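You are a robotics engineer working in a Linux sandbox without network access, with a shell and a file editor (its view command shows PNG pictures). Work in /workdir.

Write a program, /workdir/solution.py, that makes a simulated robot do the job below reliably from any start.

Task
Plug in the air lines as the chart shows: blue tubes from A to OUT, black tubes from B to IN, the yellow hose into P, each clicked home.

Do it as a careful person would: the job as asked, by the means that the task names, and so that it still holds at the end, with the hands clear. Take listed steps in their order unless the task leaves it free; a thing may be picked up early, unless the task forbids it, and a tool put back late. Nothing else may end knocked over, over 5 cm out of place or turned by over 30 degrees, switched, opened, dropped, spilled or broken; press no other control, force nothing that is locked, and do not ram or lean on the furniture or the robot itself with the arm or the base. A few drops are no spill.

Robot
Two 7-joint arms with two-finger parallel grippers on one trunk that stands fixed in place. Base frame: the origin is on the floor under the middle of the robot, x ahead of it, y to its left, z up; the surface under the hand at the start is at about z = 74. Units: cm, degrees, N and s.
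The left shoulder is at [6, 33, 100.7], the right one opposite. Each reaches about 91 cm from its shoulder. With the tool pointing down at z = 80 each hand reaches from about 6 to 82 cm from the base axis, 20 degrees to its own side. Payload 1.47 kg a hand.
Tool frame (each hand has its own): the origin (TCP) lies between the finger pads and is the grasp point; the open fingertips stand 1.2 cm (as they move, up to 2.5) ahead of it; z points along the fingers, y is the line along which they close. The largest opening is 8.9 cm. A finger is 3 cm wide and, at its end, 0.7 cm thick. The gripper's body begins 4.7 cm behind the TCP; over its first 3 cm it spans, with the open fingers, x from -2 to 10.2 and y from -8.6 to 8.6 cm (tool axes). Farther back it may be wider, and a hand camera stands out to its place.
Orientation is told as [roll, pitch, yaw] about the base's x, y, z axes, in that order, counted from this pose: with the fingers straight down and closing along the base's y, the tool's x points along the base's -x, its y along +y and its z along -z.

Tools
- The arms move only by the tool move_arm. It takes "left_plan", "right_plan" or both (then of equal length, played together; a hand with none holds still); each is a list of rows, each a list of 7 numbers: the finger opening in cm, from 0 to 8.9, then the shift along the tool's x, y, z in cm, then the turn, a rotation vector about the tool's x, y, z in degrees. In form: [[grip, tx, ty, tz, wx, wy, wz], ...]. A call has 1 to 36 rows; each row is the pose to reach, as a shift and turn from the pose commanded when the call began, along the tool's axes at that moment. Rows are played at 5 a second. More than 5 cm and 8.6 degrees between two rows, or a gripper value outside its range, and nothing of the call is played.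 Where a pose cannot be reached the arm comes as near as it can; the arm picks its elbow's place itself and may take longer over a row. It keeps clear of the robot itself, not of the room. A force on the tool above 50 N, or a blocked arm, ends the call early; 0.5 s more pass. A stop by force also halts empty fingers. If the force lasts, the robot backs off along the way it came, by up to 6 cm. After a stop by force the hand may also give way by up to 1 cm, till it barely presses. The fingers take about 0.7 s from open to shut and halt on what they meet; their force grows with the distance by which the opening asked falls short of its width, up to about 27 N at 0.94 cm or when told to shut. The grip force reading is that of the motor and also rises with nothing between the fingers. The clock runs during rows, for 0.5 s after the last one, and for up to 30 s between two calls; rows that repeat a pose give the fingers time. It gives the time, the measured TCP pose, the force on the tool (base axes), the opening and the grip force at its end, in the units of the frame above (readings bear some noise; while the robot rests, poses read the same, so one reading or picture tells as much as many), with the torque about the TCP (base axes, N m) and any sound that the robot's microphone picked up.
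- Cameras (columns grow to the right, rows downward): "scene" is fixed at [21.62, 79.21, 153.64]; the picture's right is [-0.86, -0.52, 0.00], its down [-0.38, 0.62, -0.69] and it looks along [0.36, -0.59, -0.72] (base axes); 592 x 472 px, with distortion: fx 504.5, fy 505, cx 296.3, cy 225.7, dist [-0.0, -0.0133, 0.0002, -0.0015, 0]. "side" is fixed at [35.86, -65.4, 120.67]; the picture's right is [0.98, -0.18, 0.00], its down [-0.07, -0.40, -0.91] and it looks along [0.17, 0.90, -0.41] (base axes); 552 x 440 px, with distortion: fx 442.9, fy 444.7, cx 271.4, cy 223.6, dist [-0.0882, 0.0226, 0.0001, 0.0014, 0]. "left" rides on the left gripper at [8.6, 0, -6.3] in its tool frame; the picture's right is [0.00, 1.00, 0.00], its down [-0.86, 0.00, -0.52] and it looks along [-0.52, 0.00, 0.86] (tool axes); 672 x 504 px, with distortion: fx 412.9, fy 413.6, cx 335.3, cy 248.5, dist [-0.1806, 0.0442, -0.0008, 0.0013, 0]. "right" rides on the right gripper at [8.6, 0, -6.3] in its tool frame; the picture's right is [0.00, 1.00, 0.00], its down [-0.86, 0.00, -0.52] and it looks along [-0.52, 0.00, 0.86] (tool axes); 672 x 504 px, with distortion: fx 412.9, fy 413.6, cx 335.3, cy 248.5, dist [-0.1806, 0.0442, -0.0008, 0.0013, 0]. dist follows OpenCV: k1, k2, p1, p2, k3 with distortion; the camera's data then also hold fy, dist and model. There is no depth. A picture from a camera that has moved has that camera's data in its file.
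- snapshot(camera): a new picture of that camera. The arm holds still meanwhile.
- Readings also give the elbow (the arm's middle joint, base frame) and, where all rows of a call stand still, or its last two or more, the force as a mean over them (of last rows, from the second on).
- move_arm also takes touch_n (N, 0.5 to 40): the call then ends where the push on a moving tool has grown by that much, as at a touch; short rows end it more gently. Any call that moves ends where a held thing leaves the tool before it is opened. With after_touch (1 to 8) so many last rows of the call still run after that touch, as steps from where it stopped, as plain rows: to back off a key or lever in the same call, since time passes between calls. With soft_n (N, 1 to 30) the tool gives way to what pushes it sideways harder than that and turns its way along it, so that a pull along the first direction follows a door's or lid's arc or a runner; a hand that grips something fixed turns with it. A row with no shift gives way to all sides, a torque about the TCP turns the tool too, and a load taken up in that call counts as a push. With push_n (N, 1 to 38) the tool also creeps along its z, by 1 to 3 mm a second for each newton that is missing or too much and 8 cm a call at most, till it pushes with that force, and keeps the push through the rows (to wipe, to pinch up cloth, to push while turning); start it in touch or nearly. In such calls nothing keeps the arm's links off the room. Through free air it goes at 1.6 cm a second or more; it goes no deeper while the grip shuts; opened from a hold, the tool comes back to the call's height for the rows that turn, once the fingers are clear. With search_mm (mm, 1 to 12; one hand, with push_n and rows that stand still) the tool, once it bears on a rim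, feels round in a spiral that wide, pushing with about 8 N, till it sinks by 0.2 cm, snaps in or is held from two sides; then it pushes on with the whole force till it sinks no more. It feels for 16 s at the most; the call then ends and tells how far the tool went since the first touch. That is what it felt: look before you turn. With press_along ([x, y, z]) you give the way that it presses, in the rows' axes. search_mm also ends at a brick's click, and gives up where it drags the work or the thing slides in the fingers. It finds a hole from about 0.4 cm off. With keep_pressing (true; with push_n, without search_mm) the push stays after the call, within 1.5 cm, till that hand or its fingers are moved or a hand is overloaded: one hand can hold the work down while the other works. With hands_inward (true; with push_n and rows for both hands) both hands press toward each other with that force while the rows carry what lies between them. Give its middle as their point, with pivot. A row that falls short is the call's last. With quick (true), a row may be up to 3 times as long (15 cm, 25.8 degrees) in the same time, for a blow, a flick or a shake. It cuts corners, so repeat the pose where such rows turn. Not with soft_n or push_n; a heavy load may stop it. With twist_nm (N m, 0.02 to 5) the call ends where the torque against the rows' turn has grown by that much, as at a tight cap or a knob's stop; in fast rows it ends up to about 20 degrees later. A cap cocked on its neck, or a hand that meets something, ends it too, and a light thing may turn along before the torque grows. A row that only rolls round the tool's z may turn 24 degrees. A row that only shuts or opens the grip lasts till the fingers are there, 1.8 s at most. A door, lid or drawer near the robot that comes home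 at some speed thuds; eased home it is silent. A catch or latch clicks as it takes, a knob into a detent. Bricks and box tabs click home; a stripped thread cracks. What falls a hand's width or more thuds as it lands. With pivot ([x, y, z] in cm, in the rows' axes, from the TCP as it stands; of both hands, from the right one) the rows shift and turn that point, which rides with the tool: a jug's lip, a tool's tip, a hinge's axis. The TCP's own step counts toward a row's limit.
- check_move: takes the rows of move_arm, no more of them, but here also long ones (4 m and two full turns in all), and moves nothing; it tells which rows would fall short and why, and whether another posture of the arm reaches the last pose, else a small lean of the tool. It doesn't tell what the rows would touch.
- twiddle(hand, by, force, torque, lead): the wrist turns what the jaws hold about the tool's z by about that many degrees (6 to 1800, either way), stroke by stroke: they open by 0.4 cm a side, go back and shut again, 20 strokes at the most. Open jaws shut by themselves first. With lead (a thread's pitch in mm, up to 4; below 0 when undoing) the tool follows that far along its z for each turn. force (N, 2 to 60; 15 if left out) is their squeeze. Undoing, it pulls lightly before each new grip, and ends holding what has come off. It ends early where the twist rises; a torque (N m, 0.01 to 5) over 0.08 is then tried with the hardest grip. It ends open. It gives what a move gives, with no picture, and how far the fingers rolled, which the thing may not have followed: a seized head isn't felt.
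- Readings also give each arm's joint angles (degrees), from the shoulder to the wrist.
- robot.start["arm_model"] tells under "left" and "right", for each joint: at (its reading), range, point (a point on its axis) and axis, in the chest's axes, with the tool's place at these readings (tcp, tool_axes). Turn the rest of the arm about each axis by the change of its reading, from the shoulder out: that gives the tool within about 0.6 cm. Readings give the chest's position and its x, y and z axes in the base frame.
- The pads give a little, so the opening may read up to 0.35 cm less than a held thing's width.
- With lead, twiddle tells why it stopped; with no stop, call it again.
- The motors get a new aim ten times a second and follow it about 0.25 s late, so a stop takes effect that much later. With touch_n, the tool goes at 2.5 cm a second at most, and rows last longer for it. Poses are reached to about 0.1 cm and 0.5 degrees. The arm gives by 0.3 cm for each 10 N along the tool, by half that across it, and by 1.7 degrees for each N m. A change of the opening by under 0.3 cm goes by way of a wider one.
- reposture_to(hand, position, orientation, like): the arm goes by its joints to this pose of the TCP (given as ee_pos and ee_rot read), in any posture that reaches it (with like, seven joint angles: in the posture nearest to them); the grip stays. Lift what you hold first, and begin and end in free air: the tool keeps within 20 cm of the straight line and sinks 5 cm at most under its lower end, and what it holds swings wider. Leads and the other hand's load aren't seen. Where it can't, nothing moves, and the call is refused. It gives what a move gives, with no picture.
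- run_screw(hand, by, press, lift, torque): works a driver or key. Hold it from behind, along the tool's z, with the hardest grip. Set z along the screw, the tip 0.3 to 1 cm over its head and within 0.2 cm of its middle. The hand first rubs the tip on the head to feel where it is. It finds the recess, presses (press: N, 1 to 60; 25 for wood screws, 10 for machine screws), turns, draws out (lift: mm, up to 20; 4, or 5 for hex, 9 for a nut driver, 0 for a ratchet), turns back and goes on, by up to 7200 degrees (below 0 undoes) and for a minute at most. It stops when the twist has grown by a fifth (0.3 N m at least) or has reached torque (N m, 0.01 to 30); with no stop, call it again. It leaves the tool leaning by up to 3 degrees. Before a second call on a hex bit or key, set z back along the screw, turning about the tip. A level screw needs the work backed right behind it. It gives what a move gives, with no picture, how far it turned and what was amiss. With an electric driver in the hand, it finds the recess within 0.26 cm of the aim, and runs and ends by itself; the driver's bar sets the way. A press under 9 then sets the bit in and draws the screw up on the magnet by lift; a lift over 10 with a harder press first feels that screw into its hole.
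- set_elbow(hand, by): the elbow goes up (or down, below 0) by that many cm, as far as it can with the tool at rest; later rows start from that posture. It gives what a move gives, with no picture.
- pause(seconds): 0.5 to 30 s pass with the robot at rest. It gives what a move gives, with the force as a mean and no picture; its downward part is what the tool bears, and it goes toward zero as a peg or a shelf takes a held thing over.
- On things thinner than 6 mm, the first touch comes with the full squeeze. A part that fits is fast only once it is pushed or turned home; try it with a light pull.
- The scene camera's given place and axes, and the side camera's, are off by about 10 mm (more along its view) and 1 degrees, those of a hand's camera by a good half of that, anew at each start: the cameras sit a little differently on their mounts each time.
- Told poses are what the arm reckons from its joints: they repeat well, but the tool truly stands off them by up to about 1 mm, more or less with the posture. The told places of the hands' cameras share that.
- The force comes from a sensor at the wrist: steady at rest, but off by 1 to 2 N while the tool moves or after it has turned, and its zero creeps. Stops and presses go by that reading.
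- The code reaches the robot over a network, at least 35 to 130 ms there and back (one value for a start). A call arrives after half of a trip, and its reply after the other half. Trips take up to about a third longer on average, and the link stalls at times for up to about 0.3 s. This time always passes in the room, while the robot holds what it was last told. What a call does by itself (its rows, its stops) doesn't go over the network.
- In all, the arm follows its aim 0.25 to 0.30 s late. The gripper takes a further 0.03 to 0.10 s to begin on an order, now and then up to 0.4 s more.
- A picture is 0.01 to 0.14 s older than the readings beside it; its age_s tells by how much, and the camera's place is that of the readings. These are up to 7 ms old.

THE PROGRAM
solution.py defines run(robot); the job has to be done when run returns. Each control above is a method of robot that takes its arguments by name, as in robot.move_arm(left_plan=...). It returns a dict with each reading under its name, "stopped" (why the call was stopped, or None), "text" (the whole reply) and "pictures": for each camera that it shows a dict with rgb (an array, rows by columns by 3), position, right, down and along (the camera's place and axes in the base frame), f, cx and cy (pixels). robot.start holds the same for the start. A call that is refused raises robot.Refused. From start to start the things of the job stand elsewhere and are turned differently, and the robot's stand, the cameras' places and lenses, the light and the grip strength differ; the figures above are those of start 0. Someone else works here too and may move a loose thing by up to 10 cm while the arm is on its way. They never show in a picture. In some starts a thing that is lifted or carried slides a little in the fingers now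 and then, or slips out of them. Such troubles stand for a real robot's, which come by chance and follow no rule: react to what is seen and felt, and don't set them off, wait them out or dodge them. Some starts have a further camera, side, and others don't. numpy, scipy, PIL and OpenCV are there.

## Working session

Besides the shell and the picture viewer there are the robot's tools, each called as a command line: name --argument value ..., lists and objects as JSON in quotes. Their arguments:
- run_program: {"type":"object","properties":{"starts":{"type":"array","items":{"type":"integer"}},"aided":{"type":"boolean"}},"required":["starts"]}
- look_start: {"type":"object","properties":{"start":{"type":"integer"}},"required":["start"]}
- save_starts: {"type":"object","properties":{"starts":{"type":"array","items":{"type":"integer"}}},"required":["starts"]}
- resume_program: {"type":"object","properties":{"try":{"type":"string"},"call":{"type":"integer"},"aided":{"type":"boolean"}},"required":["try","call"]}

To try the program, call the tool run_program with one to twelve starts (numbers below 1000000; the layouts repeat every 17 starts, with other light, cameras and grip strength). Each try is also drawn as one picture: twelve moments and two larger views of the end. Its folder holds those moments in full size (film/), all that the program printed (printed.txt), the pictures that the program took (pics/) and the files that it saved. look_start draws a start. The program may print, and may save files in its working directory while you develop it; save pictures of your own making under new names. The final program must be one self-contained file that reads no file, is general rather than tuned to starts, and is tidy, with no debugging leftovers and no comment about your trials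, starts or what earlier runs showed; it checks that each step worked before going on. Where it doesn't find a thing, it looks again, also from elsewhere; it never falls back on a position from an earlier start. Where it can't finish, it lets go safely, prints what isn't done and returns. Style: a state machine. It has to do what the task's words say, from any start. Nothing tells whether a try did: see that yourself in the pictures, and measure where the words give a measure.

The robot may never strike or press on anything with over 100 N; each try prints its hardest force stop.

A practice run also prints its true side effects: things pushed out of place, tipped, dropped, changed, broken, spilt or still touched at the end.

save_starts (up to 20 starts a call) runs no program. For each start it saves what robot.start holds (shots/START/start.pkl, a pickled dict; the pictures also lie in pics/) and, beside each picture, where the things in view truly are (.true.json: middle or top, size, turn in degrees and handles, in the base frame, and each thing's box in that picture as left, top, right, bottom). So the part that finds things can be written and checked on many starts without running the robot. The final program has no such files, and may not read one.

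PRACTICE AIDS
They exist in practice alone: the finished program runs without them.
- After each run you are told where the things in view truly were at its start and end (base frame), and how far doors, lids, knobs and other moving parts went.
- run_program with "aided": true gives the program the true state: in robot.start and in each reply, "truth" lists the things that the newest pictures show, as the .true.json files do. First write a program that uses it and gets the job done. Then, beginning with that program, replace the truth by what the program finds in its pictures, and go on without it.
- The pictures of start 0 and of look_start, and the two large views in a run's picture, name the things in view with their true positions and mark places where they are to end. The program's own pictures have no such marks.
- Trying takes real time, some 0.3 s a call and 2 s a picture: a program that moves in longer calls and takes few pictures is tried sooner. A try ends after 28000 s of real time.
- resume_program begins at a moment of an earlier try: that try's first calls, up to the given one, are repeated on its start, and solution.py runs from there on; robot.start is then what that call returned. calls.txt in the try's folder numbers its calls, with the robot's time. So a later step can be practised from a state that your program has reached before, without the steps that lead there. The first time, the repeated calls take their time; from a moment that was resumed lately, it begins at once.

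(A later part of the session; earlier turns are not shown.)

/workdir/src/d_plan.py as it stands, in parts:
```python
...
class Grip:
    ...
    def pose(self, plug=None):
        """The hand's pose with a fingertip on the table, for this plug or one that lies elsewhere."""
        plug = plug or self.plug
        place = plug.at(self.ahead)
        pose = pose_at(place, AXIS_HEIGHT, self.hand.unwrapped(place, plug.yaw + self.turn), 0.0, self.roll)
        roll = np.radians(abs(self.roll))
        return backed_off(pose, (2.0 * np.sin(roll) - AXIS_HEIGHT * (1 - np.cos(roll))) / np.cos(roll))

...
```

```bash
cd /workdir && cat src/dev.py src/dev_run.py mk.sh lg.py lay.py; ls runs; ls runs/011_start10 runs/011_start0
```

```text
# ---- development wrapper: logs every call
import pickle as _pk, time as _tm
class _Log:
    def __init__(s,robot):
        s.r=robot; s.start=robot.start; s.Refused=robot.Refused; s.n=0; s.f=open('log.pkl','wb'); s.t=_tm.time(); s.meta={}; s.last=robot.start
    def __getattr__(s,name):
        def call(**kw):
            rep=getattr(s.r,name)(**kw); s.n+=1
            if name=='snapshot':
                _pk.dump((s.n,kw['camera'],{**s.last,**rep},dict(s.meta)),s.f); s.f.flush()
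                T=[(t['name'][:3],t['centre'],int((t['yaw']+270)%360-180),t['tilt']) for t in rep.get('truth',[]) if 'plug' in t['name']]
                s.say(f"  #{s.n} snap {kw['camera']}",T)
            else:
                for h in ('left','right'):
                    if h+'_plan' in kw or kw.get('hand')==h:
                        if name=='check_move': s.say(f'  #{s.n} check',h,rep['text'][:300]); continue
                        s.last={k:rep[k] for k in rep if k!='truth'}
                        s.say(f"  #{s.n} t={rep['time_s']} real={_tm.time()-s.t:.0f} {h[0]} n={len(kw.get(h+'_plan',[]))}",rep[h+'_ee_pos'],rep[h+'_ee_rot'],'F',rep.get(h+'_mean force',rep[h+'_force']),'w',rep[h+'_gripper_width'],rep[h+'_finger_force'],'q',[round(a) for a in rep[h+'_joint angles']],(rep['stopped'] or '')[:150],{k:rep[k] for k in rep if k not in s.start and 'mean' not in k and 'allow' not in k and k!='truth'} or '')
            return rep
        return call
    def say(s,*a):
        with open('dev.txt','a') as f: print(*a,file=f)

def run(robot):
    log=_Log(robot); job=Job(log)
    def wrapstate(name):
        f=getattr(job,name)
        def g():
            log.say('==',name.upper(),sorted(job.filled)); 
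            try: r=f()
            except Exception as e:
                log.say('!!',repr(e)); raise
            o=job.left.frame.origin
            if name=='calibrate':
                log.meta=dict(origin=o,yaw=job.left.frame.yaw,errors={h.side:h.camera_error for h in job.hands})
                log.say('bench',o.round(2),round(job.left.frame.yaw,2),[np.r_[h.camera_error[:3],np.degrees(h.camera_error[3:])].round(2) for h in job.hands])
            P=lambda p:(p.colour,p.at(1.95).round(1).tolist(),round(p.yaw),round(p.score,2))
            if name=='survey' and job.table: log.say('seen',[P(p) for p in job.table.plugs])
            if name in('choose','pick') and r!=State.SURVEY and job.grip:
                k=job.grip; log.say('grip',k.hand.side,P(k.plug),k.ahead,k.turn,k.roll,'room',round(k.room(job.table),2),'->',job.port if job.spot is None else P(job.spot),'depth',round(job.grip_depth,2))
            if name=='lay_out': log.say('landing',job.landing.round(1))
            if name in('lay_out','carry') and DEV_PICS: job.hand.picture()
            return r
        setattr(job,name,g)
    for s in State:
        if s is not State.DONE: wrapstate(s.name.lower())
    job.run()
DEV_PICS=True
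#!/bin/bash
cd /workdir
if [ "$1" = final ]; then cat src/a_head.py src/b_plugs.py src/c_hand.py src/d_plan.py src/e_job.py > solution.py
else cat src/a_head.py src/b_plugs.py src/c_hand.py src/d_plan.py src/e_job.py src/dev.py src/dev_run.py "$@" > solution.py; fi
python3 -m py_compile solution.py
import pickle,glob,numpy as np,cv2,sys
from mont import mont
def load(run):
    f=open(glob.glob(f'runs/{run}*/log.pkl')[0],'rb'); out=[]
    while True:
        try: out.append(pickle.load(f))
        except Exception: return out
def img(e):
    im=e[2]['pictures'][e[1]]['rgb'][...,::-1]
    return (im[::-1,::-1] if e[1] in('left','right') else im).copy()
if __name__=='__main__':
    L=load(sys.argv[1]); sel=[e for e in L if eval(sys.argv[2],{'n':e[0],'c':e[1]})]
    mont([img(e) for e in sel],int(sys.argv[3]),float(sys.argv[4]),'view/a.png',labels=[e[0] for e in sel])
import json,glob,numpy as np,pickle,cv2
from mont import mont
def truth(n):
    T={}
    for f in glob.glob(f'shots/{n}/pics/*.true.json'):
        for t in json.load(open(f))['things']: T[(t['name'],tuple(t['centre']))]=t
    return list(T.values())
def bench(n):
    for t in truth(n):
        if t['name']=='yellow air hose':
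            c=max(t['corners'],key=lambda p:p[2]); return c[0]-1.8,c[1]+42.5
if __name__=='__main__':
    for n in range(17):
        X0,Y0=bench(n); print(n,round(X0,1),round(Y0,1),end=' | ')
        for t in truth(n):
            if 'plug' in t['name']: print(t['name'][:3],np.round(np.array(t['centre'][:2])-[X0,Y0]).astype(int).tolist(),int((t['yaw']+270)%360-180),end='; ')
        print()
002_start0
003_start0
004_start0
005_start0
006_start0
008_start10
009_start10
010_start10
011_start0
011_start10
runs/011_start0:
calls.txt
dev.txt
film
film.png
log.pkl
pics
printed.txt
solution.py

runs/011_start10:
calls.txt
dev.txt
film
film.png
log.pkl
pics
printed.txt
solution.py
```

```bash
cd /workdir && cut -c1-260 runs/011_start10/dev.txt | head -150
```

```text
== FIND_BENCH []
  #1 t=4.9 real=3 r n=20 [29.89, -62.02, 104.79] [0.2, -0.2, -70.1] F [-2.7, -1.0, 0.3] w 8.88 0.0 q [10, -33, -47, 123, -24, 82, -138]  
== CALIBRATE []
  #2 t=10.6 real=6 l n=25 [33.57, 57.41, 107.65] [0.1, 0.0, -165.9] F [0.4, 2.0, -3.0] w 8.88 0.1 q [-18, -23, -19, 120, -7, 82, -21]  
  #3 t=15.0 real=10 l n=19 [30.06, 61.99, 104.8] [0.1, 0.1, 70.2] F [0.3, 0.8, -1.8] w 8.88 0.2 q [3, -29, -43, 123, -20, 80, -142]  
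  #4 t=20.0 real=13 r n=21 [53.5, 6.81, 98.9] [0.0, -7.9, 0.1] F [0.1, -0.3, 0.0] w 8.88 0.1 q [45, 24, -4, 83, -4, 67, -137]  
  #5 snap right [('blu', [42.5, 2.2, 74.7], -93, 90), ('blu', [39.5, 46.5, 74.7], 92, 90), ('bla', [36.6, 10.6, 74.7], -113, 89), ('bla', [42.0, 54.0, 74.7], 98, 90), ('blu', [48.9, 4.1, 74.7], -99, 90), ('blu', [55.0, 48.4, 74.7], 86, 90), ('bla', [58.7, 20.9
  #6 t=22.0 real=16 r n=6 [48.19, 8.09, 93.46] [0.2, -31.9, 7.7] F [1.3, -0.5, -0.5] w 8.88 0.1 q [56, 11, -8, 117, -37, 32, -110]  
  #7 snap right [('blu', [42.5, 2.2, 74.7], -93, 90), ('blu', [39.5, 46.5, 74.7], 92, 90), ('bla', [36.6, 10.6, 74.7], -113, 89), ('bla', [42.0, 54.0, 74.7], 98, 90), ('blu', [48.9, 4.1, 74.7], -99, 90), ('blu', [55.0, 48.4, 74.7], 86, 90), ('bla', [58.7, 20.9
  #8 t=24.6 real=19 r n=9 [52.8, 9.91, 95.67] [-0.1, -19.8, -34.8] F [-1.1, -0.9, -0.1] w 8.88 0.1 q [57, 32, -11, 78, -15, 69, -92]  
  #9 snap right [('blu', [42.5, 2.2, 74.7], -93, 90), ('blu', [39.5, 46.5, 74.7], 92, 90), ('bla', [36.6, 10.6, 74.7], -113, 89), ('bla', [42.0, 54.0, 74.7], 98, 90), ('blu', [48.9, 4.1, 74.7], -99, 90), ('blu', [55.0, 48.4, 74.7], 86, 90), ('bla', [58.7, 20.9
  #10 t=26.8 real=22 r n=7 [53.86, 11.38, 93.49] [18.6, -14.3, -14.7] F [0.2, -0.8, -0.4] w 8.88 0.1 q [44, 22, 0, 102, -3, 33, -122]  
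  #11 snap right [('blu', [42.5, 2.2, 74.7], -93, 90), ('blu', [39.5, 46.5, 74.7], 92, 90), ('bla', [36.6, 10.6, 74.7], -113, 89), ('bla', [42.0, 54.0, 74.7], 98, 90), ('blu', [48.9, 4.1, 74.7], -99, 90), ('blu', [55.0, 48.4, 74.7], 86, 90), ('bla', [58.7, 20.
  #12 t=31.9 real=27 r n=22 [29.92, -62.0, 104.82] [0.2, -0.1, -70.2] F [-2.7, -0.8, 0.1] w 8.88 0.1 q [10, -33, -47, 123, -24, 82, -138]  
  #13 t=35.2 real=30 l n=13 [53.57, 36.74, 98.78] [0.4, -8.1, -0.2] F [0.1, -0.3, 0.1] w 8.88 0.0 q [61, -12, -62, 121, -12, 57, -175]  
  #14 snap left [('blu', [42.5, 2.2, 74.7], -93, 90), ('blu', [39.5, 46.5, 74.7], 92, 90), ('bla', [36.6, 10.6, 74.7], -113, 89), ('bla', [42.0, 54.0, 74.7], 98, 90), ('blu', [48.9, 4.1, 74.7], -99, 90), ('blu', [55.0, 48.4, 74.7], 86, 90), ('bla', [58.7, 20.9
  #15 t=37.2 real=32 l n=6 [48.16, 35.4, 93.48] [-0.4, -32.2, -7.6] F [0.5, -0.8, 0.2] w 8.88 0.0 q [39, -32, -51, 156, -43, 18, -163]  
  #16 snap left [('blu', [42.5, 2.2, 74.7], -93, 90), ('blu', [39.5, 46.5, 74.7], 92, 90), ('bla', [36.6, 10.6, 74.7], -113, 89), ('bla', [42.0, 54.0, 74.7], 98, 90), ('blu', [48.9, 4.1, 74.7], -99, 90), ('blu', [55.0, 48.4, 74.7], 86, 90), ('bla', [58.7, 20.9
  #17 t=39.7 real=36 l n=9 [52.87, 33.56, 95.74] [0.2, -19.8, 34.8] F [0.4, 0.7, -1.0] w 8.88 0.0 q [38, -11, -33, 133, -27, 44, -123]  
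  #18 snap left [('blu', [42.5, 2.2, 74.7], -93, 90), ('blu', [39.5, 46.5, 74.7], 92, 90), ('bla', [36.6, 10.6, 74.7], -113, 89), ('bla', [42.0, 54.0, 74.7], 98, 90), ('blu', [48.9, 4.1, 74.7], -99, 90), ('blu', [55.0, 48.4, 74.7], 86, 90), ('bla', [58.7, 20.9
  #19 t=41.9 real=39 l n=7 [53.86, 32.23, 93.45] [-18.5, -14.3, 14.8] F [0.2, -0.5, -0.3] w 8.88 0.1 q [61, -14, -64, 136, 5, 33, -175]  
  #20 snap left [('blu', [42.5, 2.2, 74.7], -93, 90), ('blu', [39.5, 46.5, 74.7], 92, 90), ('bla', [36.6, 10.6, 74.7], -113, 89), ('bla', [42.0, 54.0, 74.7], 98, 90), ('blu', [48.9, 4.1, 74.7], -99, 90), ('blu', [55.0, 48.4, 74.7], 86, 90), ('bla', [58.7, 20.9
bench [59.94 24.99 74.15] -0.03 [array([-0.21,  0.15, -1.21,  0.02,  0.02, -0.21]), array([ 0.63,  0.16,  1.38, -0.08, -0.11,  0.08])]
== SURVEY []
  #21 t=46.7 real=45 l n=12 [34.43, 2.97, 110.79] [0.1, -0.1, 0.0] F [-0.1, 0.1, -0.4] w 8.88 0.0 q [65, -13, -16, 107, -4, 86, -130]  
  #22 snap left [('blu', [42.5, 2.2, 74.7], -93, 90), ('blu', [39.5, 46.5, 74.7], 92, 90), ('bla', [36.6, 10.6, 74.7], -113, 89), ('bla', [42.0, 54.0, 74.7], 98, 90), ('blu', [48.9, 4.1, 74.7], -99, 90), ('blu', [55.0, 48.4, 74.7], 86, 90), ('bla', [58.7, 20.9
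  #23 t=49.7 real=49 l n=10 [34.58, 31.01, 110.87] [0.0, -0.1, 0.1] F [0.0, -0.3, -0.2] w 8.88 0.1 q [53, -45, -29, 125, -20, 96, -151]  
  #24 snap left [('blu', [42.5, 2.2, 74.7], -93, 90), ('blu', [39.5, 46.5, 74.7], 92, 90), ('bla', [36.6, 10.6, 74.7], -113, 89), ('bla', [42.0, 54.0, 74.7], 98, 90), ('blu', [48.9, 4.1, 74.7], -99, 90), ('blu', [55.0, 48.4, 74.7], 86, 90), ('bla', [58.7, 20.9
  #25 t=53.6 real=53 l n=15 [43.08, 60.62, 106.83] [0.1, 0.2, 89.8] F [0.6, 1.6, -2.2] w 8.88 0.0 q [41, -11, -71, 104, -11, 80, -118]  
  #26 snap left [('blu', [42.5, 2.2, 74.7], -93, 90), ('blu', [39.5, 46.5, 74.7], 92, 90), ('bla', [36.6, 10.6, 74.7], -113, 89), ('bla', [42.0, 54.0, 74.7], 98, 90), ('blu', [48.9, 4.1, 74.7], -99, 90), ('blu', [55.0, 48.4, 74.7], 86, 90), ('bla', [58.7, 20.9
seen [('black', [-23.3, -14.3], -114, 0.89), ('blue', [-17.5, -22.8], -93, 0.87), ('blue', [-11.0, -21.0], -99, 0.84), ('blue', [-4.8, 23.3], 87, 0.83), ('black', [-1.1, -4.0], -82, 0.79), ('blue', [-20.4, 21.4], 92, 0.78), ('yellow', [-7.9, -28.5], 0, 0.74), 
== CHOOSE []
grip left ('yellow', [-7.9, -28.5], 0, 0.74) 1.05 0 0 room 0.95 -> ('yellow', [-27.6, -27.0], 15, 0.74) depth 0.0
== PICK []
  #27 t=59.9 real=59 l n=19 [51.22, -3.5, 89.03] [0.0, 0.2, -0.1] F [0.4, -0.3, -0.2] w 2.55 0.0 q [63, 28, -29, 96, 15, 60, -151]  
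  #28 snap left [('blu', [42.5, 2.2, 74.7], -93, 90), ('blu', [39.5, 46.5, 74.7], 92, 90), ('bla', [36.6, 10.6, 74.7], -113, 89), ('bla', [42.0, 54.0, 74.7], 98, 90), ('blu', [48.9, 4.1, 74.7], -99, 90), ('blu', [55.0, 48.4, 74.7], 86, 90), ('bla', [58.7, 20.9
  #29 t=61.5 real=61 l n=4 [51.12, -3.38, 79.19] [0.2, -0.2, 0.0] F [0.4, 0.1, 0.2] w 2.55 0.0 q [62, 36, -26, 101, 20, 48, -154]  
  #30 t=62.8 real=62 l n=3 [51.05, -3.38, 77.68] [0.0, 0.2, 0.0] F [0.0, 0.1, 0.1] w 2.55 0.0 q [62, 38, -26, 100, 23, 47, -156]  
  #31 t=64.8 real=63 l n=7 [51.05, -3.4, 76.54] [0.0, 0.2, 0.0] F [0.2, -0.1, 0.5] w 2.55 0.7 q [61, 40, -26, 101, 23, 45, -156] stopped in row 6 (left hand): the force on the tool changed by as much as was asked; the commanded pose now lies on the row's line,
  #32 t=66.2 real=64 l n=3 [51.04, -3.41, 76.57] [0.0, 0.2, 0.0] F [0.07, -0.22, 0.67] w 1.68 27.9 q [61, 39, -26, 101, 23, 45, -156]  
grip left ('yellow', [-8.0, -28.4], 0, 0.79) 1.05 0 0 room 0.85 -> ('yellow', [-27.6, -27.0], 15, 0.74) depth -0.2
== PUT_DOWN []
  #33 t=69.5 real=69 l n=13 [31.4, -2.18, 77.5] [0.1, -0.3, 15.1] F [1.2, 0.3, -1.1] w 1.65 27.5 q [87, 16, -32, 136, 16, 31, -122]  
  #34 t=71.2 real=71 l n=5 [31.49, -2.27, 76.56] [0.0, -0.2, 15.0] F [0.9, 0.0, 0.6] w 1.65 28.1 q [86, 18, -30, 136, 17, 30, -123] stopped in row 5 (left hand): the force on the tool changed by as much as was asked; the commanded pose now lies on the row's li
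  #35 t=72.6 real=73 l n=3 [31.42, -2.29, 76.55] [0.0, -0.3, 15.1] F [0.65, -0.13, -0.16] w 2.67 0.5 q [86, 18, -30, 136, 17, 30, -123]  
  #36 t=74.4 real=76 l n=6 [31.42, -2.17, 89.01] [0.0, -0.3, 15.1] F [0.1, -0.1, -0.6] w 2.65 0.5 q [88, -1, -34, 132, -1, 49, -110]  
== SURVEY []
  #37 t=76.5 real=77 l n=7 [34.52, 3.05, 110.94] [-0.2, -0.1, -0.1] F [0.2, -0.4, 0.4] w 8.88 0.0 q [88, -16, -35, 106, -9, 86, -126]  {'heard': 'thud'}
  #38 snap left [('blu', [42.5, 2.2, 74.7], -93, 90), ('blu', [39.5, 46.5, 74.7], 92, 90), ('bla', [36.6, 10.6, 74.7], -113, 89), ('bla', [42.0, 54.0, 74.7], 98, 90), ('blu', [48.9, 4.1, 74.7], -99, 90), ('blu', [55.0, 48.4, 74.7], 86, 90), ('bla', [58.7, 20.9
  #39 t=79.2 real=80 l n=9 [34.54, 31.02, 110.83] [-0.1, 0.0, -0.1] F [0.1, -0.5, 0.1] w 8.88 0.0 q [71, -54, -36, 123, -29, 102, -140]  
  #40 snap left [('blu', [42.5, 2.2, 74.7], -93, 90), ('blu', [39.5, 46.5, 74.7], 92, 90), ('bla', [36.6, 10.6, 74.7], -113, 89), ('bla', [42.0, 54.0, 74.7], 98, 90), ('blu', [48.9, 4.1, 74.7], -99, 90), ('blu', [55.0, 48.4, 74.7], 86, 90), ('bla', [58.7, 20.9
  #41 t=83.2 real=85 l n=15 [42.93, 60.55, 107.01] [0.0, -0.1, 89.8] F [0.4, 1.0, -1.7] w 8.88 0.0 q [60, -36, -73, 102, -34, 90, -100]  
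  #42 snap left [('blu', [42.5, 2.2, 74.7], -93, 90), ('blu', [39.5, 46.5, 74.7], 92, 90), ('bla', [36.6, 10.6, 74.7], -113, 89), ('bla', [42.0, 54.0, 74.7], 98, 90), ('blu', [48.9, 4.1, 74.7], -99, 90), ('blu', [55.0, 48.4, 74.7], 86, 90), ('bla', [58.7, 20.9
seen [('black', [-23.2, -14.2], -114, 0.89), ('black', [-1.0, -4.0], -84, 0.86), ('blue', [-17.4, -22.8], -92, 0.86), ('blue', [-11.0, -20.9], -99, 0.84), ('blue', [-4.9, 23.2], 86, 0.82), ('yellow', [-24.9, -24.9], 62, 0.81), ('blue', [-20.4, 21.4], 92, 0.8),
== CHOOSE []
grip left ('black', [-17.8, 29.0], 99, 0.66) 1.05 0 0 room 0.91 -> ('black', [-12.0, 48.0], 90, 0.66) depth -0.2
== PICK []
  #43 t=86.9 real=89 l n=6 [42.24, 53.08, 89.11] [0.1, -0.2, 99.1] F [0.4, 1.1, -1.7] w 2.55 0.0 q [58, -36, -80, 133, -42, 62, -78]  
  #44 snap left [('blu', [42.5, 2.2, 74.7], -93, 90), ('blu', [39.5, 46.5, 74.7], 92, 90), ('bla', [36.6, 10.6, 74.7], -113, 89), ('bla', [42.0, 54.0, 74.7], 98, 90), ('blu', [48.9, 4.1, 74.7], -99, 90), ('blu', [55.0, 48.4, 74.7], 86, 90), ('bla', [58.7, 20.9
  #45 t=88.8 real=92 l n=4 [41.92, 52.96, 79.11] [0.1, 0.3, 99.1] F [0.6, 1.1, -2.0] w 2.55 0.0 q [73, -36, -103, 137, -52, 47, -73]  
  #46 t=89.8 real=92 l n=2 [41.97, 53.06, 77.72] [0.3, -0.2, 99.1] F [0.7, 1.5, -1.8] w 2.55 0.1 q [76, -37, -107, 137, -54, 46, -72]  
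  #47 t=91.9 real=94 l n=7 [42.02, 53.07, 76.53] [0.2, -0.1, 99.1] F [-0.5, -0.2, 0.6] w 2.55 0.1 q [78, -38, -110, 137, -56, 45, -70] stopped in row 7 (left hand): the force on the tool changed by as much as was asked; the commanded pose now lies on the row's
  #48 t=93.5 real=95 l n=3 [42.02, 53.07, 76.54] [0.2, -0.1, 99.1] F [-0.36, 0.08, 0.65] w 1.35 27.7 q [78, -38, -110, 137, -56, 45, -70]  
grip left ('black', [-18.2, 28.9], 99, 0.3) 1.05 0 0 room 0.68 -> ('black', [-12.0, 48.0], 90, 0.66) depth -0.11
== PUT_DOWN []
  #49 t=96.8 real=101 l n=13 [48.08, 72.0, 77.68] [-0.3, -0.2, 89.9] F [-0.1, -0.3, 0.3] w 1.35 28.5 q [89, -55, -120, 100, -55, 60, -100]  
  #50 t=98.6 real=103 l n=6 [48.07, 72.02, 76.52] [-0.3, -0.1, 89.9] F [0.0, 0.0, 0.2] w 1.35 28.1 q [90, -56, -120, 100, -56, 59, -100] stopped in row 6 (left hand): the force on the tool changed by as much as was asked; the commanded pose now lies on the row
  #51 t=100.1 real=105 l n=3 [47.97, 71.99, 76.53] [-0.4, -0.1, 89.9] F [0.17, 0.03, 0.07] w 2.65 0.1 q [89, -56, -120, 100, -56, 59, -100]  
  #52 t=101.9 real=106 l n=6 [47.9, 72.05, 89.03] [-0.4, -0.1, 89.9] F [-0.1, 0.3, -0.2] w 2.65 0.1 q [84, -47, -109, 96, -47, 71, -104]  
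== SURVEY []
  #53 t=106.7 real=109 l n=21 [34.52, 2.96, 110.86] [0.0, 0.3, -0.2] F [-0.2, -1.4, 2.0] w 8.88 0.2 q [89, -15, -36, 106, -9, 87, -126]  
  #54 snap left [('blu', [42.5, 2.2, 74.7], -93, 90), ('blu', [39.5, 46.6, 74.7], 94, 90), ('bla', [38.9, 29.2, 74.8], -105, 86), ('bla', [48.0, 72.9, 74.7], 87, 90), ('blu', [48.9, 4.1, 74.7], -99, 90), ('blu', [55.0, 48.4, 74.7], 86, 90), ('bla', [58.7, 20.9
  #55 t=109.6 real=112 l n=10 [34.44, 31.11, 110.91] [-0.2, -0.3, -0.1] F [-0.3, -1.0, 2.1] w 8.88 0.1 q [73, -55, -36, 123, -30, 103, -138]  
  #56 snap left [('blu', [42.5, 2.2, 74.7], -93, 90), ('blu', [39.5, 46.6, 74.7], 94, 90), ('bla', [38.9, 29.2, 74.8], -105, 86), ('bla', [48.0, 72.9, 74.7], 87, 90), ('blu', [48.9, 4.1, 74.7], -99, 90), ('blu', [55.0, 48.4, 74.7], 86, 90), ('bla', [58.7, 20.9
  #57 t=113.5 real=116 l n=15 [42.88, 60.61, 107.04] [0.3, -0.1, 90.1] F [0.2, 0.1, 0.0] w 8.88 0.0 q [61, -37, -73, 102, -36, 91, -98]  
  #58 snap left [('blu', [42.5, 2.2, 74.7], -93, 90), ('blu', [39.5, 46.6, 74.7], 94, 90), ('bla', [38.9, 29.2, 74.8], -105, 86), ('bla', [48.0, 72.9, 74.7], 87, 90), ('blu', [48.9, 4.1, 74.7], -99, 90), ('blu', [55.0, 48.4, 74.7], 86, 90), ('bla', [58.7, 20.9
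seen [('blue', [-17.4, -22.8], -93, 0.87), ('blue', [-11.0, -20.7], -99, 0.83), ('blue', [-4.9, 23.3], 86, 0.82), ('yellow', [-25.0, -24.9], 63, 0.81), ('black', [-1.2, -3.9], -87, 0.78), ('blue', [-20.4, 21.5], 93, 0.73), ('black', [-5.3, 40.3], 94, 0.71), ('
== CHOOSE []
grip left ('blue', [-20.4, 21.5], 93, 0.73) 1.05 0.0 0.0 room 1.05 -> 2A depth -0.11
== PICK []
  #59 t=117.5 real=121 l n=8 [39.65, 45.59, 89.12] [0.2, -0.1, 92.7] F [0.2, 0.1, 0.0] w 2.55 0.1 q [52, -40, -67, 143, -42, 63, -74]  
  #60 snap left [('blu', [42.5, 2.2, 74.7], -93, 90), ('blu', [39.5, 46.6, 74.7], 94, 90), ('bla', [38.9, 29.2, 74.8], -105, 86), ('bla', [48.0, 72.9, 74.7], 87, 90), ('blu', [48.9, 4.1, 74.7], -99, 90), ('blu', [55.0, 48.4, 74.7], 86, 90), ('bla', [58.7, 20.9
  #61 t=119.1 real=123 l n=4 [39.49, 45.59, 79.07] [-0.3, 0.1, 94.9] F [0.0, -0.3, 0.1] w 2.55 0.0 q [66, -32, -92, 148, -51, 43, -69]  
  #62 t=120.2 real=124 l n=2 [39.47, 45.61, 77.65] [-0.2, -0.3, 94.3] F [0.5, -0.1, 0.1] w 2.55 0.1 q [71, -31, -97, 148, -53, 40, -68]  
  #63 t=122.2 real=126 l n=7 [39.43, 45.62, 76.53] [-0.2, -0.3, 94.3] F [0.3, -0.1, 0.9] w 2.55 0.1 q [74, -31, -102, 148, -55, 39, -67] stopped in row 7 (left hand): the force on the tool changed by as much as was asked; the commanded pose now lies on the row
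  #64 t=123.6 real=127 l n=3 [39.42, 45.62, 76.54] [-0.1, -0.3, 94.3] F [-0.22, 0.04, 0.85] w 1.4 28.0 q [74, -31, -102, 148, -55, 39, -67]  
grip left ('blue', [-20.6, 21.5], 94, 0.49) 1.05 0.0 0.0 room 0.87 -> 2A depth -0.11
== LAY_OUT []
  #65 t=129.3 real=136 l n=25 [41.38, 19.97, 124.97] [0.0, 0.2, 94.4] F [0.0, 0.1, -0.6] w 1.35 28.2 q [65, -12, -36, 78, -7, 111, -59]  
  #66 t=132.7 real=141 l n=14 [42.03, -4.09, 124.9] [-10.4, 9.9, 53.1] F [-0.2, -1.1, 0.2] w 1.4 27.7 q [66, 9, -30, 63, 14, 98, -86]  
  #67 t=139.0 real=151 l n=28 [54.33, 15.35, 85.81] [0.4, 0.0, -0.2] F [-0.2, -1.4, 2.2] w 1.4 27.9 q [52, 19, -34, 115, 14, 50, -170]  
landing [-24.1 -38.5]
  #68 snap left [('blu', [32.6, -8.1, 74.9], -79, 83), ('blu', [55.3, 15.4, 84.0], 0, 90), ('bla', [42.0, 27.1, 74.7], 79, 92), ('bla', [50.3, 71.1, 74.7], -102, 92), ('blu', [48.9, 4.1, 74.7], -99, 90), ('blu', [55.0, 48.4, 74.7], 86, 90), ('bla', [58.7, 20.9
== INSERT []
  #69 t=140.3 real=155 l n=3 [55.46, 15.17, 81.68] [-0.1, 0.2, 0.2] F [-0.2, -1.5, 2.5] w 1.4 27.5 q [50, 26, -33, 114, 20, 46, -173]  
  #70 t=141.2 real=156 l n=1 [55.93, 15.07, 81.53] [-0.1, 0.2, -0.3] F [-0.1, -1.2, 2.4] w 1.4 27.4 q [50, 27, -32, 113, 20, 46, -174]  
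  #71 t=145.0 real=162 l n=3 [58.02, 15.19, 81.67] [0.3, 2.6, -0.1] F [-8.84, -0.7, 4.72] w 1.35 28.0 q [46, 31, -30, 105, 20, 52, -175] stopped in row 3 (left hand): it sank and bears again, or is held from two sides; the commanded pose is now the measured on
  #72 t=146.4 real=164 l n=4 [57.82, 15.2, 81.66] [0.2, 2.2, -0.1] F [9.69, -2.45, -2.4] w 1.35 27.5 q [43, 30, -27, 106, 18, 51, -173]  
  #73 t=147.4 real=166 l n=2 [57.84, 15.19, 81.69] [0.4, 2.9, -0.1] F [-6.6, 0.0, 4.9] w 1.35 27.9 q [42, 30, -27, 105, 18, 52, -173]  
  #74 t=149.5 real=167 l n=3 [57.85, 15.19, 81.69] [0.4, 2.9, -0.1] F [-0.47, -1.34, 2.2] w 2.88 0.1 q [42, 30, -27, 105, 18, 52, -173]  
  #75 t=151.5 real=168 l n=6 [52.97, 15.18, 92.64] [0.3, 2.6, -0.1] F [-0.3, -1.3, 2.3] w 2.88 0.1 q [47, 12, -29, 111, 7, 62, -164]  
== SURVEY ['2A']
  #76 t=155.4 real=171 l n=16 [30.0, 62.06, 104.79] [0.0, 0.0, 70.1] F [-0.3, -0.6, 0.6] w 2.88 0.1 q [12, -34, -48, 122, -25, 83, -137]  
  #77 t=159.2 real=173 r n=15 [35.79, -10.98, 99.78] [0.1, 0.0, -90.0] F [-3.4, -1.0, 0.4] w 8.88 0.1 q [22, -21, 13, 132, 5, 68, -58]  
  #78 snap right [('blu', [32.0, -8.3, 75.2], -89, 89), ('blu', [58.6, 15.2, 79.8], 0, 89), ('bla', [42.0, 27.1, 74.7], 79, 92), ('bla', [50.3, 71.1, 74.7], -102, 92), ('blu', [48.9, 4.1, 74.7], -99, 90), ('blu', [55.0, 48.4, 74.7], 86, 90), ('bla', [58.7, 20.
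seen [('blue', [-28.1, -33.4], -88, 0.88)]
== CHOOSE ['2A']
grip right ('blue', [-28.1, -33.4], -88, 0.88) 1.05 0 0 room 0.1 -> ('blue', [-22.1, -34.9], -88, 0.88) depth -0.11
== PICK ['2A']
  #79 t=161.9 real=177 r n=5 [31.82, -7.47, 89.11] [-0.3, -0.3, -88.6] F [-3.9, -1.1, 0.3] w 2.55 0.0 q [26, -15, 19, 145, 6, 50, -52]  
  #80 snap right [('blu', [32.0, -8.3, 75.2], -89, 89), ('blu', [58.6, 15.2, 79.8], 0, 89), ('bla', [42.0, 27.1, 74.7], 79, 92), ('bla', [50.3, 71.1, 74.7], -102, 92), ('blu', [48.9, 4.1, 74.7], -99, 90), ('blu', [55.0, 48.4, 74.7], 86, 90), ('bla', [58.7, 20.
  #81 t=163.8 real=179 r n=4 [32.15, -7.5, 79.23] [0.2, 0.0, -88.7] F [-3.3, -0.4, 0.3] w 2.55 0.1 q [24, 0, 20, 150, 0, 29, -47]  
  #82 t=165.1 real=181 r n=3 [31.97, -7.53, 77.6] [0.0, 0.4, -88.5] F [-3.7, -1.0, 0.2] w 2.55 0.1 q [24, 3, 20, 151, -2, 26, -46]  
  #83 t=166.3 real=183 r n=7 [32.05, -7.51, 77.35] [0.0, 0.4, -88.6] F [0.1, -0.4, 0.8] w 2.55 0.2 q [24, 4, 20, 151, -2, 25, -46] stopped in row 3 (right hand): the force on the tool changed by as much as was asked; the commanded pose now lies on the row's li
  #84 t=167.8 real=185 r n=3 [32.04, -7.52, 77.36] [0.0, 0.4, -88.6] F [0.05, -0.33, 0.73] w 1.48 27.9 q [24, 4, 20, 151, -2, 25, -46]  
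grip right ('blue', [-27.9, -33.4], -88, 0.84) 1.05 0 0 room 0.06 -> ('blue', [-22.1, -34.9], -88, 0.88) depth 0.71
== PUT_DOWN ['2A']
  #85 t=169.8 real=190 r n=7 [37.81, -8.97, 77.64] [-0.1, -0.1, -88.4] F [-0.1, 0.0, 0.0] w 1.48 28.1 q [20, 9, 16, 144, -5, 28, -51]  
  #86 t=171.5 real=193 r n=6 [37.85, -8.94, 76.86] [-0.1, -0.1, -88.4] F [0.0, -0.5, 0.2] w 1.48 27.5 q [20, 10, 16, 144, -6, 27, -50] stopped in row 5 (right hand): the force on the tool changed by as much as was asked; the commanded pose now lies on the row'
  #87 t=172.9 real=196 r n=3 [37.85, -8.94, 76.86] [-0.1, -0.1, -88.4] F [0.03, -0.14, -0.02] w 2.65 0.2 q [21, 10, 16, 144, -6, 27, -50]  
  #88 t=174.5 real=199 r n=5 [37.79, -8.94, 89.28] [-0.1, -0.1, -88.4] F [0.2, 0.0, -0.5] w 2.65 0.1 q [20, -8, 17, 138, 3, 50, -57]  
== SURVEY ['2A']
  #89 t=176.0 real=200 r n=4 [37.89, -8.48, 99.96] [0.1, 0.0, -89.7] F [-0.2, 0.1, 0.0] w 8.88 0.0 q [20, -15, 16, 126, 4, 68, -56]  
  #90 snap right [('blu', [37.5, -11.0, 74.7], -79, 90), ('blu', [58.6, 15.2, 79.8], 0, 90), ('bla', [42.0, 27.1, 74.7], 79, 92), ('bla', [50.3, 71.1, 74.7], -102, 92), ('blu', [48.9, 4.1, 74.7], -99, 90), ('blu', [55.0, 48.4, 74.7], 86, 90), ('bla', [58.7, 20
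seen [('blue', [-22.5, -35.8], -76, 0.84)]
== CHOOSE ['2A']
grip right ('blue', [-22.5, -35.8], -76, 0.84) 1.05 0.0 0.0 room 1.05 -> lifter OUT depth 0.71
== PICK ['2A']
  #91 t=178.7 real=205 r n=4 [37.24, -9.93, 89.11] [-0.2, -0.2, -76.7] F [0.0, 0.1, -0.3] w 2.55 0.1 q [21, -10, 15, 140, 3, 49, -69]  
  #92 snap right [('blu', [37.5, -11.0, 74.7], -79, 90), ('blu', [58.6, 15.2, 79.8], 0, 90), ('bla', [42.0, 27.1, 74.7], 79, 92), ('bla', [50.3, 71.1, 74.7], -102, 92), ('blu', [48.9, 4.1, 74.7], -99, 90), ('blu', [55.0, 48.4, 74.7], 86, 90), ('bla', [58.7, 20
  #93 t=180.4 real=208 r n=4 [37.46, -9.99, 79.22] [0.2, 0.3, -78.0] F [0.3, 0.0, -0.1] w 2.55 0.1 q [20, 4, 15, 146, -2, 30, -65]  
  #94 t=181.6 real=209 r n=3 [37.32, -10.04, 77.58] [-0.2, -0.2, -78.0] F [0.5, 0.3, -0.3] w 2.55 0.1 q [21, 7, 15, 146, -4, 28, -62]  
  #95 t=183.6 real=211 r n=7 [37.37, -10.01, 76.56] [-0.1, -0.2, -78.0] F [-0.1, -0.2, 0.1] w 2.55 0.0 q [21, 9, 14, 146, -6, 26, -62] stopped in row 7 (right hand): the force on the tool changed by as much as was asked; the commanded pose now lies on the row'
  #96 t=185.1 real=214 r n=3 [37.38, -10.0, 76.57] [-0.1, -0.2, -78.0] F [-0.01, -0.27, 0.39] w 1.48 28.4 q [21, 9, 14, 146, -6, 26, -62]  
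grip right ('blue', [-22.3, -35.9], -78, 0.85) 1.05 0.0 0.0 room 0.89 -> lifter OUT depth -0.08
== CARRY ['2A']
  #97 t=189.5 real=224 r n=19 [54.34, 3.97, 85.93] [0.0, -0.1, -0.2] F [3.0, 0.3, -0.2] w 1.48 27.7 q [20, 34, 22, 90, -14, 58, -134]  
  #98 snap right [('blu', [55.3, 3.9, 84.1], -1, 90), ('blu', [58.6, 15.2, 79.8], 0, 90), ('bla', [42.0, 27.1, 74.7], 79, 92), ('bla', [50.3, 71.1, 74.7], -102, 92), ('blu', [48.9, 4.1, 74.7], -99, 90), ('blu', [55.0, 48.4, 74.7], 86, 90), ('bla', [58.7, 20.9,
== INSERT ['2A']
  #99 t=191.0 real=228 r n=3 [55.44, 3.93, 81.61] [-0.1, 0.0, 0.2] F [3.1, 0.4, -0.3] w 1.48 28.1 q [21, 40, 21, 89, -16, 55, -134]  
  #100 t=191.9 real=230 r n=1 [55.97, 4.02, 81.62] [0.0, 0.0, -0.3] F [3.1, 0.3, -0.4] w 1.48 27.5 q [21, 40, 20, 87, -16, 55, -134]  
  #101 t=195.9 real=239 r n=3 [58.05, 4.07, 81.69] [-0.3, 3.1, -0.3] F [-4.86, -0.88, 1.68] w 1.48 27.8 q [21, 46, 21, 77, -15, 62, -137] stopped in row 3 (right hand): it sank and bears again, or is held from two sides; the commanded pose is now the measured 
  #102 t=197.3 real=242 r n=4 [57.86, 4.07, 81.67] [-0.1, 2.6, -0.3] F [12.93, 4.25, -4.13] w 1.48 27.8 q [20, 45, 21, 79, -15, 61, -136]  
  #103 t=198.4 real=244 r n=2 [57.87, 4.09, 81.69] [-0.5, 3.1, -0.4] F [0.3, -1.1, 0.9] w 1.48 28.1 q [21, 46, 21, 77, -15, 62, -136]  
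  #104 t=199.8 real=246 r n=3 [57.94, 4.1, 81.69] [-0.3, 2.7, -0.3] F [2.73, 0.3, 0.11] w 2.92 0.0 q [21, 46, 21, 78, -15, 62, -136]  
  #105 t=201.8 real=249 r n=6 [53.03, 4.1, 92.69] [-0.3, 2.6, -0.4] F [3.0, 0.4, 0.1] w 2.92 0.2 q [19, 31, 25, 84, -12, 70, -135]  
== SURVEY ['2A', 'lifter OUT']
  #106 t=206.4 real=253 r n=20 [30.02, -61.98, 104.94] [-0.1, 0.2, -70.1] F [0.3, -0.2, -0.1] w 2.92 0.1 q [-26, -21, -21, 123, -8, 77, -153]  
  #107 t=210.9 real=259 l n=17 [34.42, 2.93, 110.87] [0.1, -0.1, 0.0] F [-0.5, -1.0, 2.3] w 8.88 0.0 q [46, -12, 1, 106, 0, 86, -133]  
  #108 snap left [('blu', [58.7, 4.0, 79.8], 0, 90), ('blu', [58.6, 15.2, 79.8], 0, 90), ('bla', [42.0, 27.1, 74.7], 79, 92), ('bla', [50.3, 71.1, 74.7], -102, 92), ('blu', [48.9, 4.1, 74.7], -99, 90), ('blu', [55.0, 48.4, 74.7], 86, 90), ('bla', [58.7, 20.9, 
```

```bash
cd /workdir && cat > sh.py <<'EOF'
import sys,re,glob,ast
# condensed view of a dev.txt: python3 sh.py RUN [from] [to] [-t]
args=[a for a in sys.argv[1:] if not a.startswith('-')]
f=glob.glob(f'runs/{args[0]}*/dev.txt')[0]
lo=int(args[1]) if len(args)>1 else 0; hi=int(args[2]) if len(args)>2 else 10**9
n=0; last=None; O=None
for l in open(f):
    l=l.rstrip()
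    m=re.match(r'\s+#(\d+) ',l)
    if m: n=int(m.group(1))
    if l.startswith('bench'): O=[float(v) for v in l.split('[')[1].split(']')[0].split()]
    if not lo<=n<=hi: continue
    if ' snap ' in l and m:
        T=ast.literal_eval(l[l.index('['):])
        if '-t' in sys.argv and O:
            S=[f"{t[0]}({t[1][0]-O[0]:.0f},{t[1][1]-O[1]:.0f},{t[1][2]-74:.1f}|{t[2]},{t[3]})" for t in T]
            d=[s for s in S if not last or s not in last]
            print(l[:l.index('[')],' '.join(d)); last=S
        continue
    if m and '-m' not in sys.argv:
        if 'thud' in l: print('  thud at',n)
        continue
    if m: l=re.sub(r'real=\d+ ','',l); l=re.sub(r'; the commanded pose[^{]*','',l); l=re.sub(r'stopped in row \d+ \(\w+ hand\): ','',l); print(l[:230]); continue
    if l.startswith('=='): print(l.split('[')[0],'#',n,end=' ' if '-m' not in sys.argv and '-t' not in sys.argv else '\n'); continue
    print(l)
EOF
python3 sh.py 011_start10 105 -t
```

```text
== SURVEY  # 105
  #108 snap left  blu(-1,-21,5.8|0,90) blu(-1,-10,5.8|0,90) bla(-18,2,0.7|79,92) bla(-10,46,0.7|-102,92) blu(-11,-21,0.7|-99,90) blu(-5,23,0.7|86,90) bla(-1,-4,0.7|-85,90) bla(-5,40,0.7|95,90) yel(-25,-25,0.8|63,90)
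  #110 snap left  
  #112 snap left  
seen [('yellow', [-24.7, -24.8], 63, 0.83), ('blue', [-4.8, 23.3], 84, 0.82), ('black', [-1.1, -4.0], -86, 0.8), ('black', [-17.8, 2.2], -99, 0.79), ('black', [-5.2, 40.3], 94, 0.72), ('blue', [-10.9, -20.8], -98, 0.66), ('black', [-9.6, 46.0], 78, 0.64)]
== CHOOSE  # 112
grip left ('blue', [-10.9, -20.8], -98, 0.66) 1.05 0 16 room 0.04 -> ('blue', [-18.8, -26.8], -98, 0.66) depth -0.08
== PICK  # 112
  #115 snap left  
!! Setback('the fingers closed without the blue plug')
== RECOVER  # 119
== SURVEY  # 121
  #124 snap left  blu(-1,-21,5.8|2,91) blu(-1,-10,5.8|-1,90)
  #126 snap left  
  #128 snap left  
  #130 snap left  
  #132 snap left  
  #134 snap left  
seen [('black', [-1.1, -4.0], -87, 0.89), ('yellow', [-24.7, -24.8], 63, 0.83), ('blue', [-4.9, 23.3], 86, 0.8), ('black', [-17.8, 2.2], -100, 0.77), ('black', [-9.8, 46.0], 80, 0.73), ('black', [-5.2, 40.3], 94, 0.72), ('blue', [-11.0, -20.8], -99, 0.63)]
== CHOOSE  # 134
grip left ('blue', [-4.9, 23.3], 86, 0.8) 1.05 0 -16 room 0.01 -> ('blue', [-9.3, 23.3], 86, 0.8) depth 1.83
== PICK  # 134
  #136 snap left  
grip left ('blue', [-5.1, 23.2], 86, 0.83) 1.05 0 -16 room 0.05 -> ('blue', [-9.3, 23.3], 86, 0.8) depth 0.35
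== PUT_DOWN  # 140
== SURVEY  # 144
  #146 snap left  blu(-11,-21,0.7|-95,90) blu(-10,24,0.7|87,90)
  #148 snap left  
  #150 snap left  
seen [('black', [-1.0, -4.0], -84, 0.86), ('yellow', [-24.7, -24.8], 63, 0.83), ('black', [-17.8, 2.1], -100, 0.8), ('blue', [-9.6, 23.5], 86, 0.75), ('black', [-5.2, 40.3], 96, 0.7), ('black', [-9.6, 45.9], 78, 0.61), ('blue', [-10.7, -20.9], -92, 0.59)]
== CHOOSE  # 150
grip left ('blue', [-9.6, 23.5], 86, 0.75) 1.05 0.0 0.0 room 1.05 -> 1A depth 0.35
== PICK  # 150
  #152 snap left  
grip left ('blue', [-9.8, 23.6], 88, 0.53) 1.05 0.0 0.0 room 0.79 -> 1A depth -0.09
== LAY_OUT  # 156
landing [-28.7  29.7]
  #160 snap left  blu(-31,32,0.7|102,90) blu(-5,5,10.2|0,90)
== INSERT  # 160
== SURVEY  # 167
  #169 snap left  blu(-31,32,0.7|109,90) blu(-1,5,5.8|0,89)
seen [('black', [-5.2, 40.3], 96, 0.7), ('blue', [-30.9, 31.6], 108, 0.38)]
== CHOOSE  # 169
== SURVEY  # 169
  #171 snap left  
  #173 snap left  
  #175 snap left  
  #177 snap left  
  #179 snap left  
  #181 snap left  
seen [('black', [-1.0, -3.9], -84, 0.9), ('yellow', [-24.9, -24.7], 64, 0.83), ('black', [-17.9, 2.3], -102, 0.79), ('blue', [-31.0, 31.7], 108, 0.72), ('black', [-5.2, 40.2], 96, 0.71), ('black', [-9.6, 46.0], 76, 0.7)]
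== CHOOSE  # 181
== SURVEY  # 181
  #183 snap left  
  #185 snap left  
  #187 snap left  
  #189 snap left  
  #191 snap left  
  #193 snap left  
seen [('black', [-17.8, 2.2], -100, 0.81), ('yellow', [-24.9, -24.7], 64, 0.81), ('black', [-1.2, -3.9], -84, 0.76), ('blue', [-31.0, 31.6], 108, 0.72), ('black', [-5.3, 40.3], 94, 0.71), ('black', [-9.7, 46.0], 78, 0.71)]
== CHOOSE  # 193
grip left ('blue', [-9.8, 23.6], 88, 0.53) 1.05 0.0 0.0 room 2.11 -> pusher OUT depth -0.09
== FINISH  # 193
```

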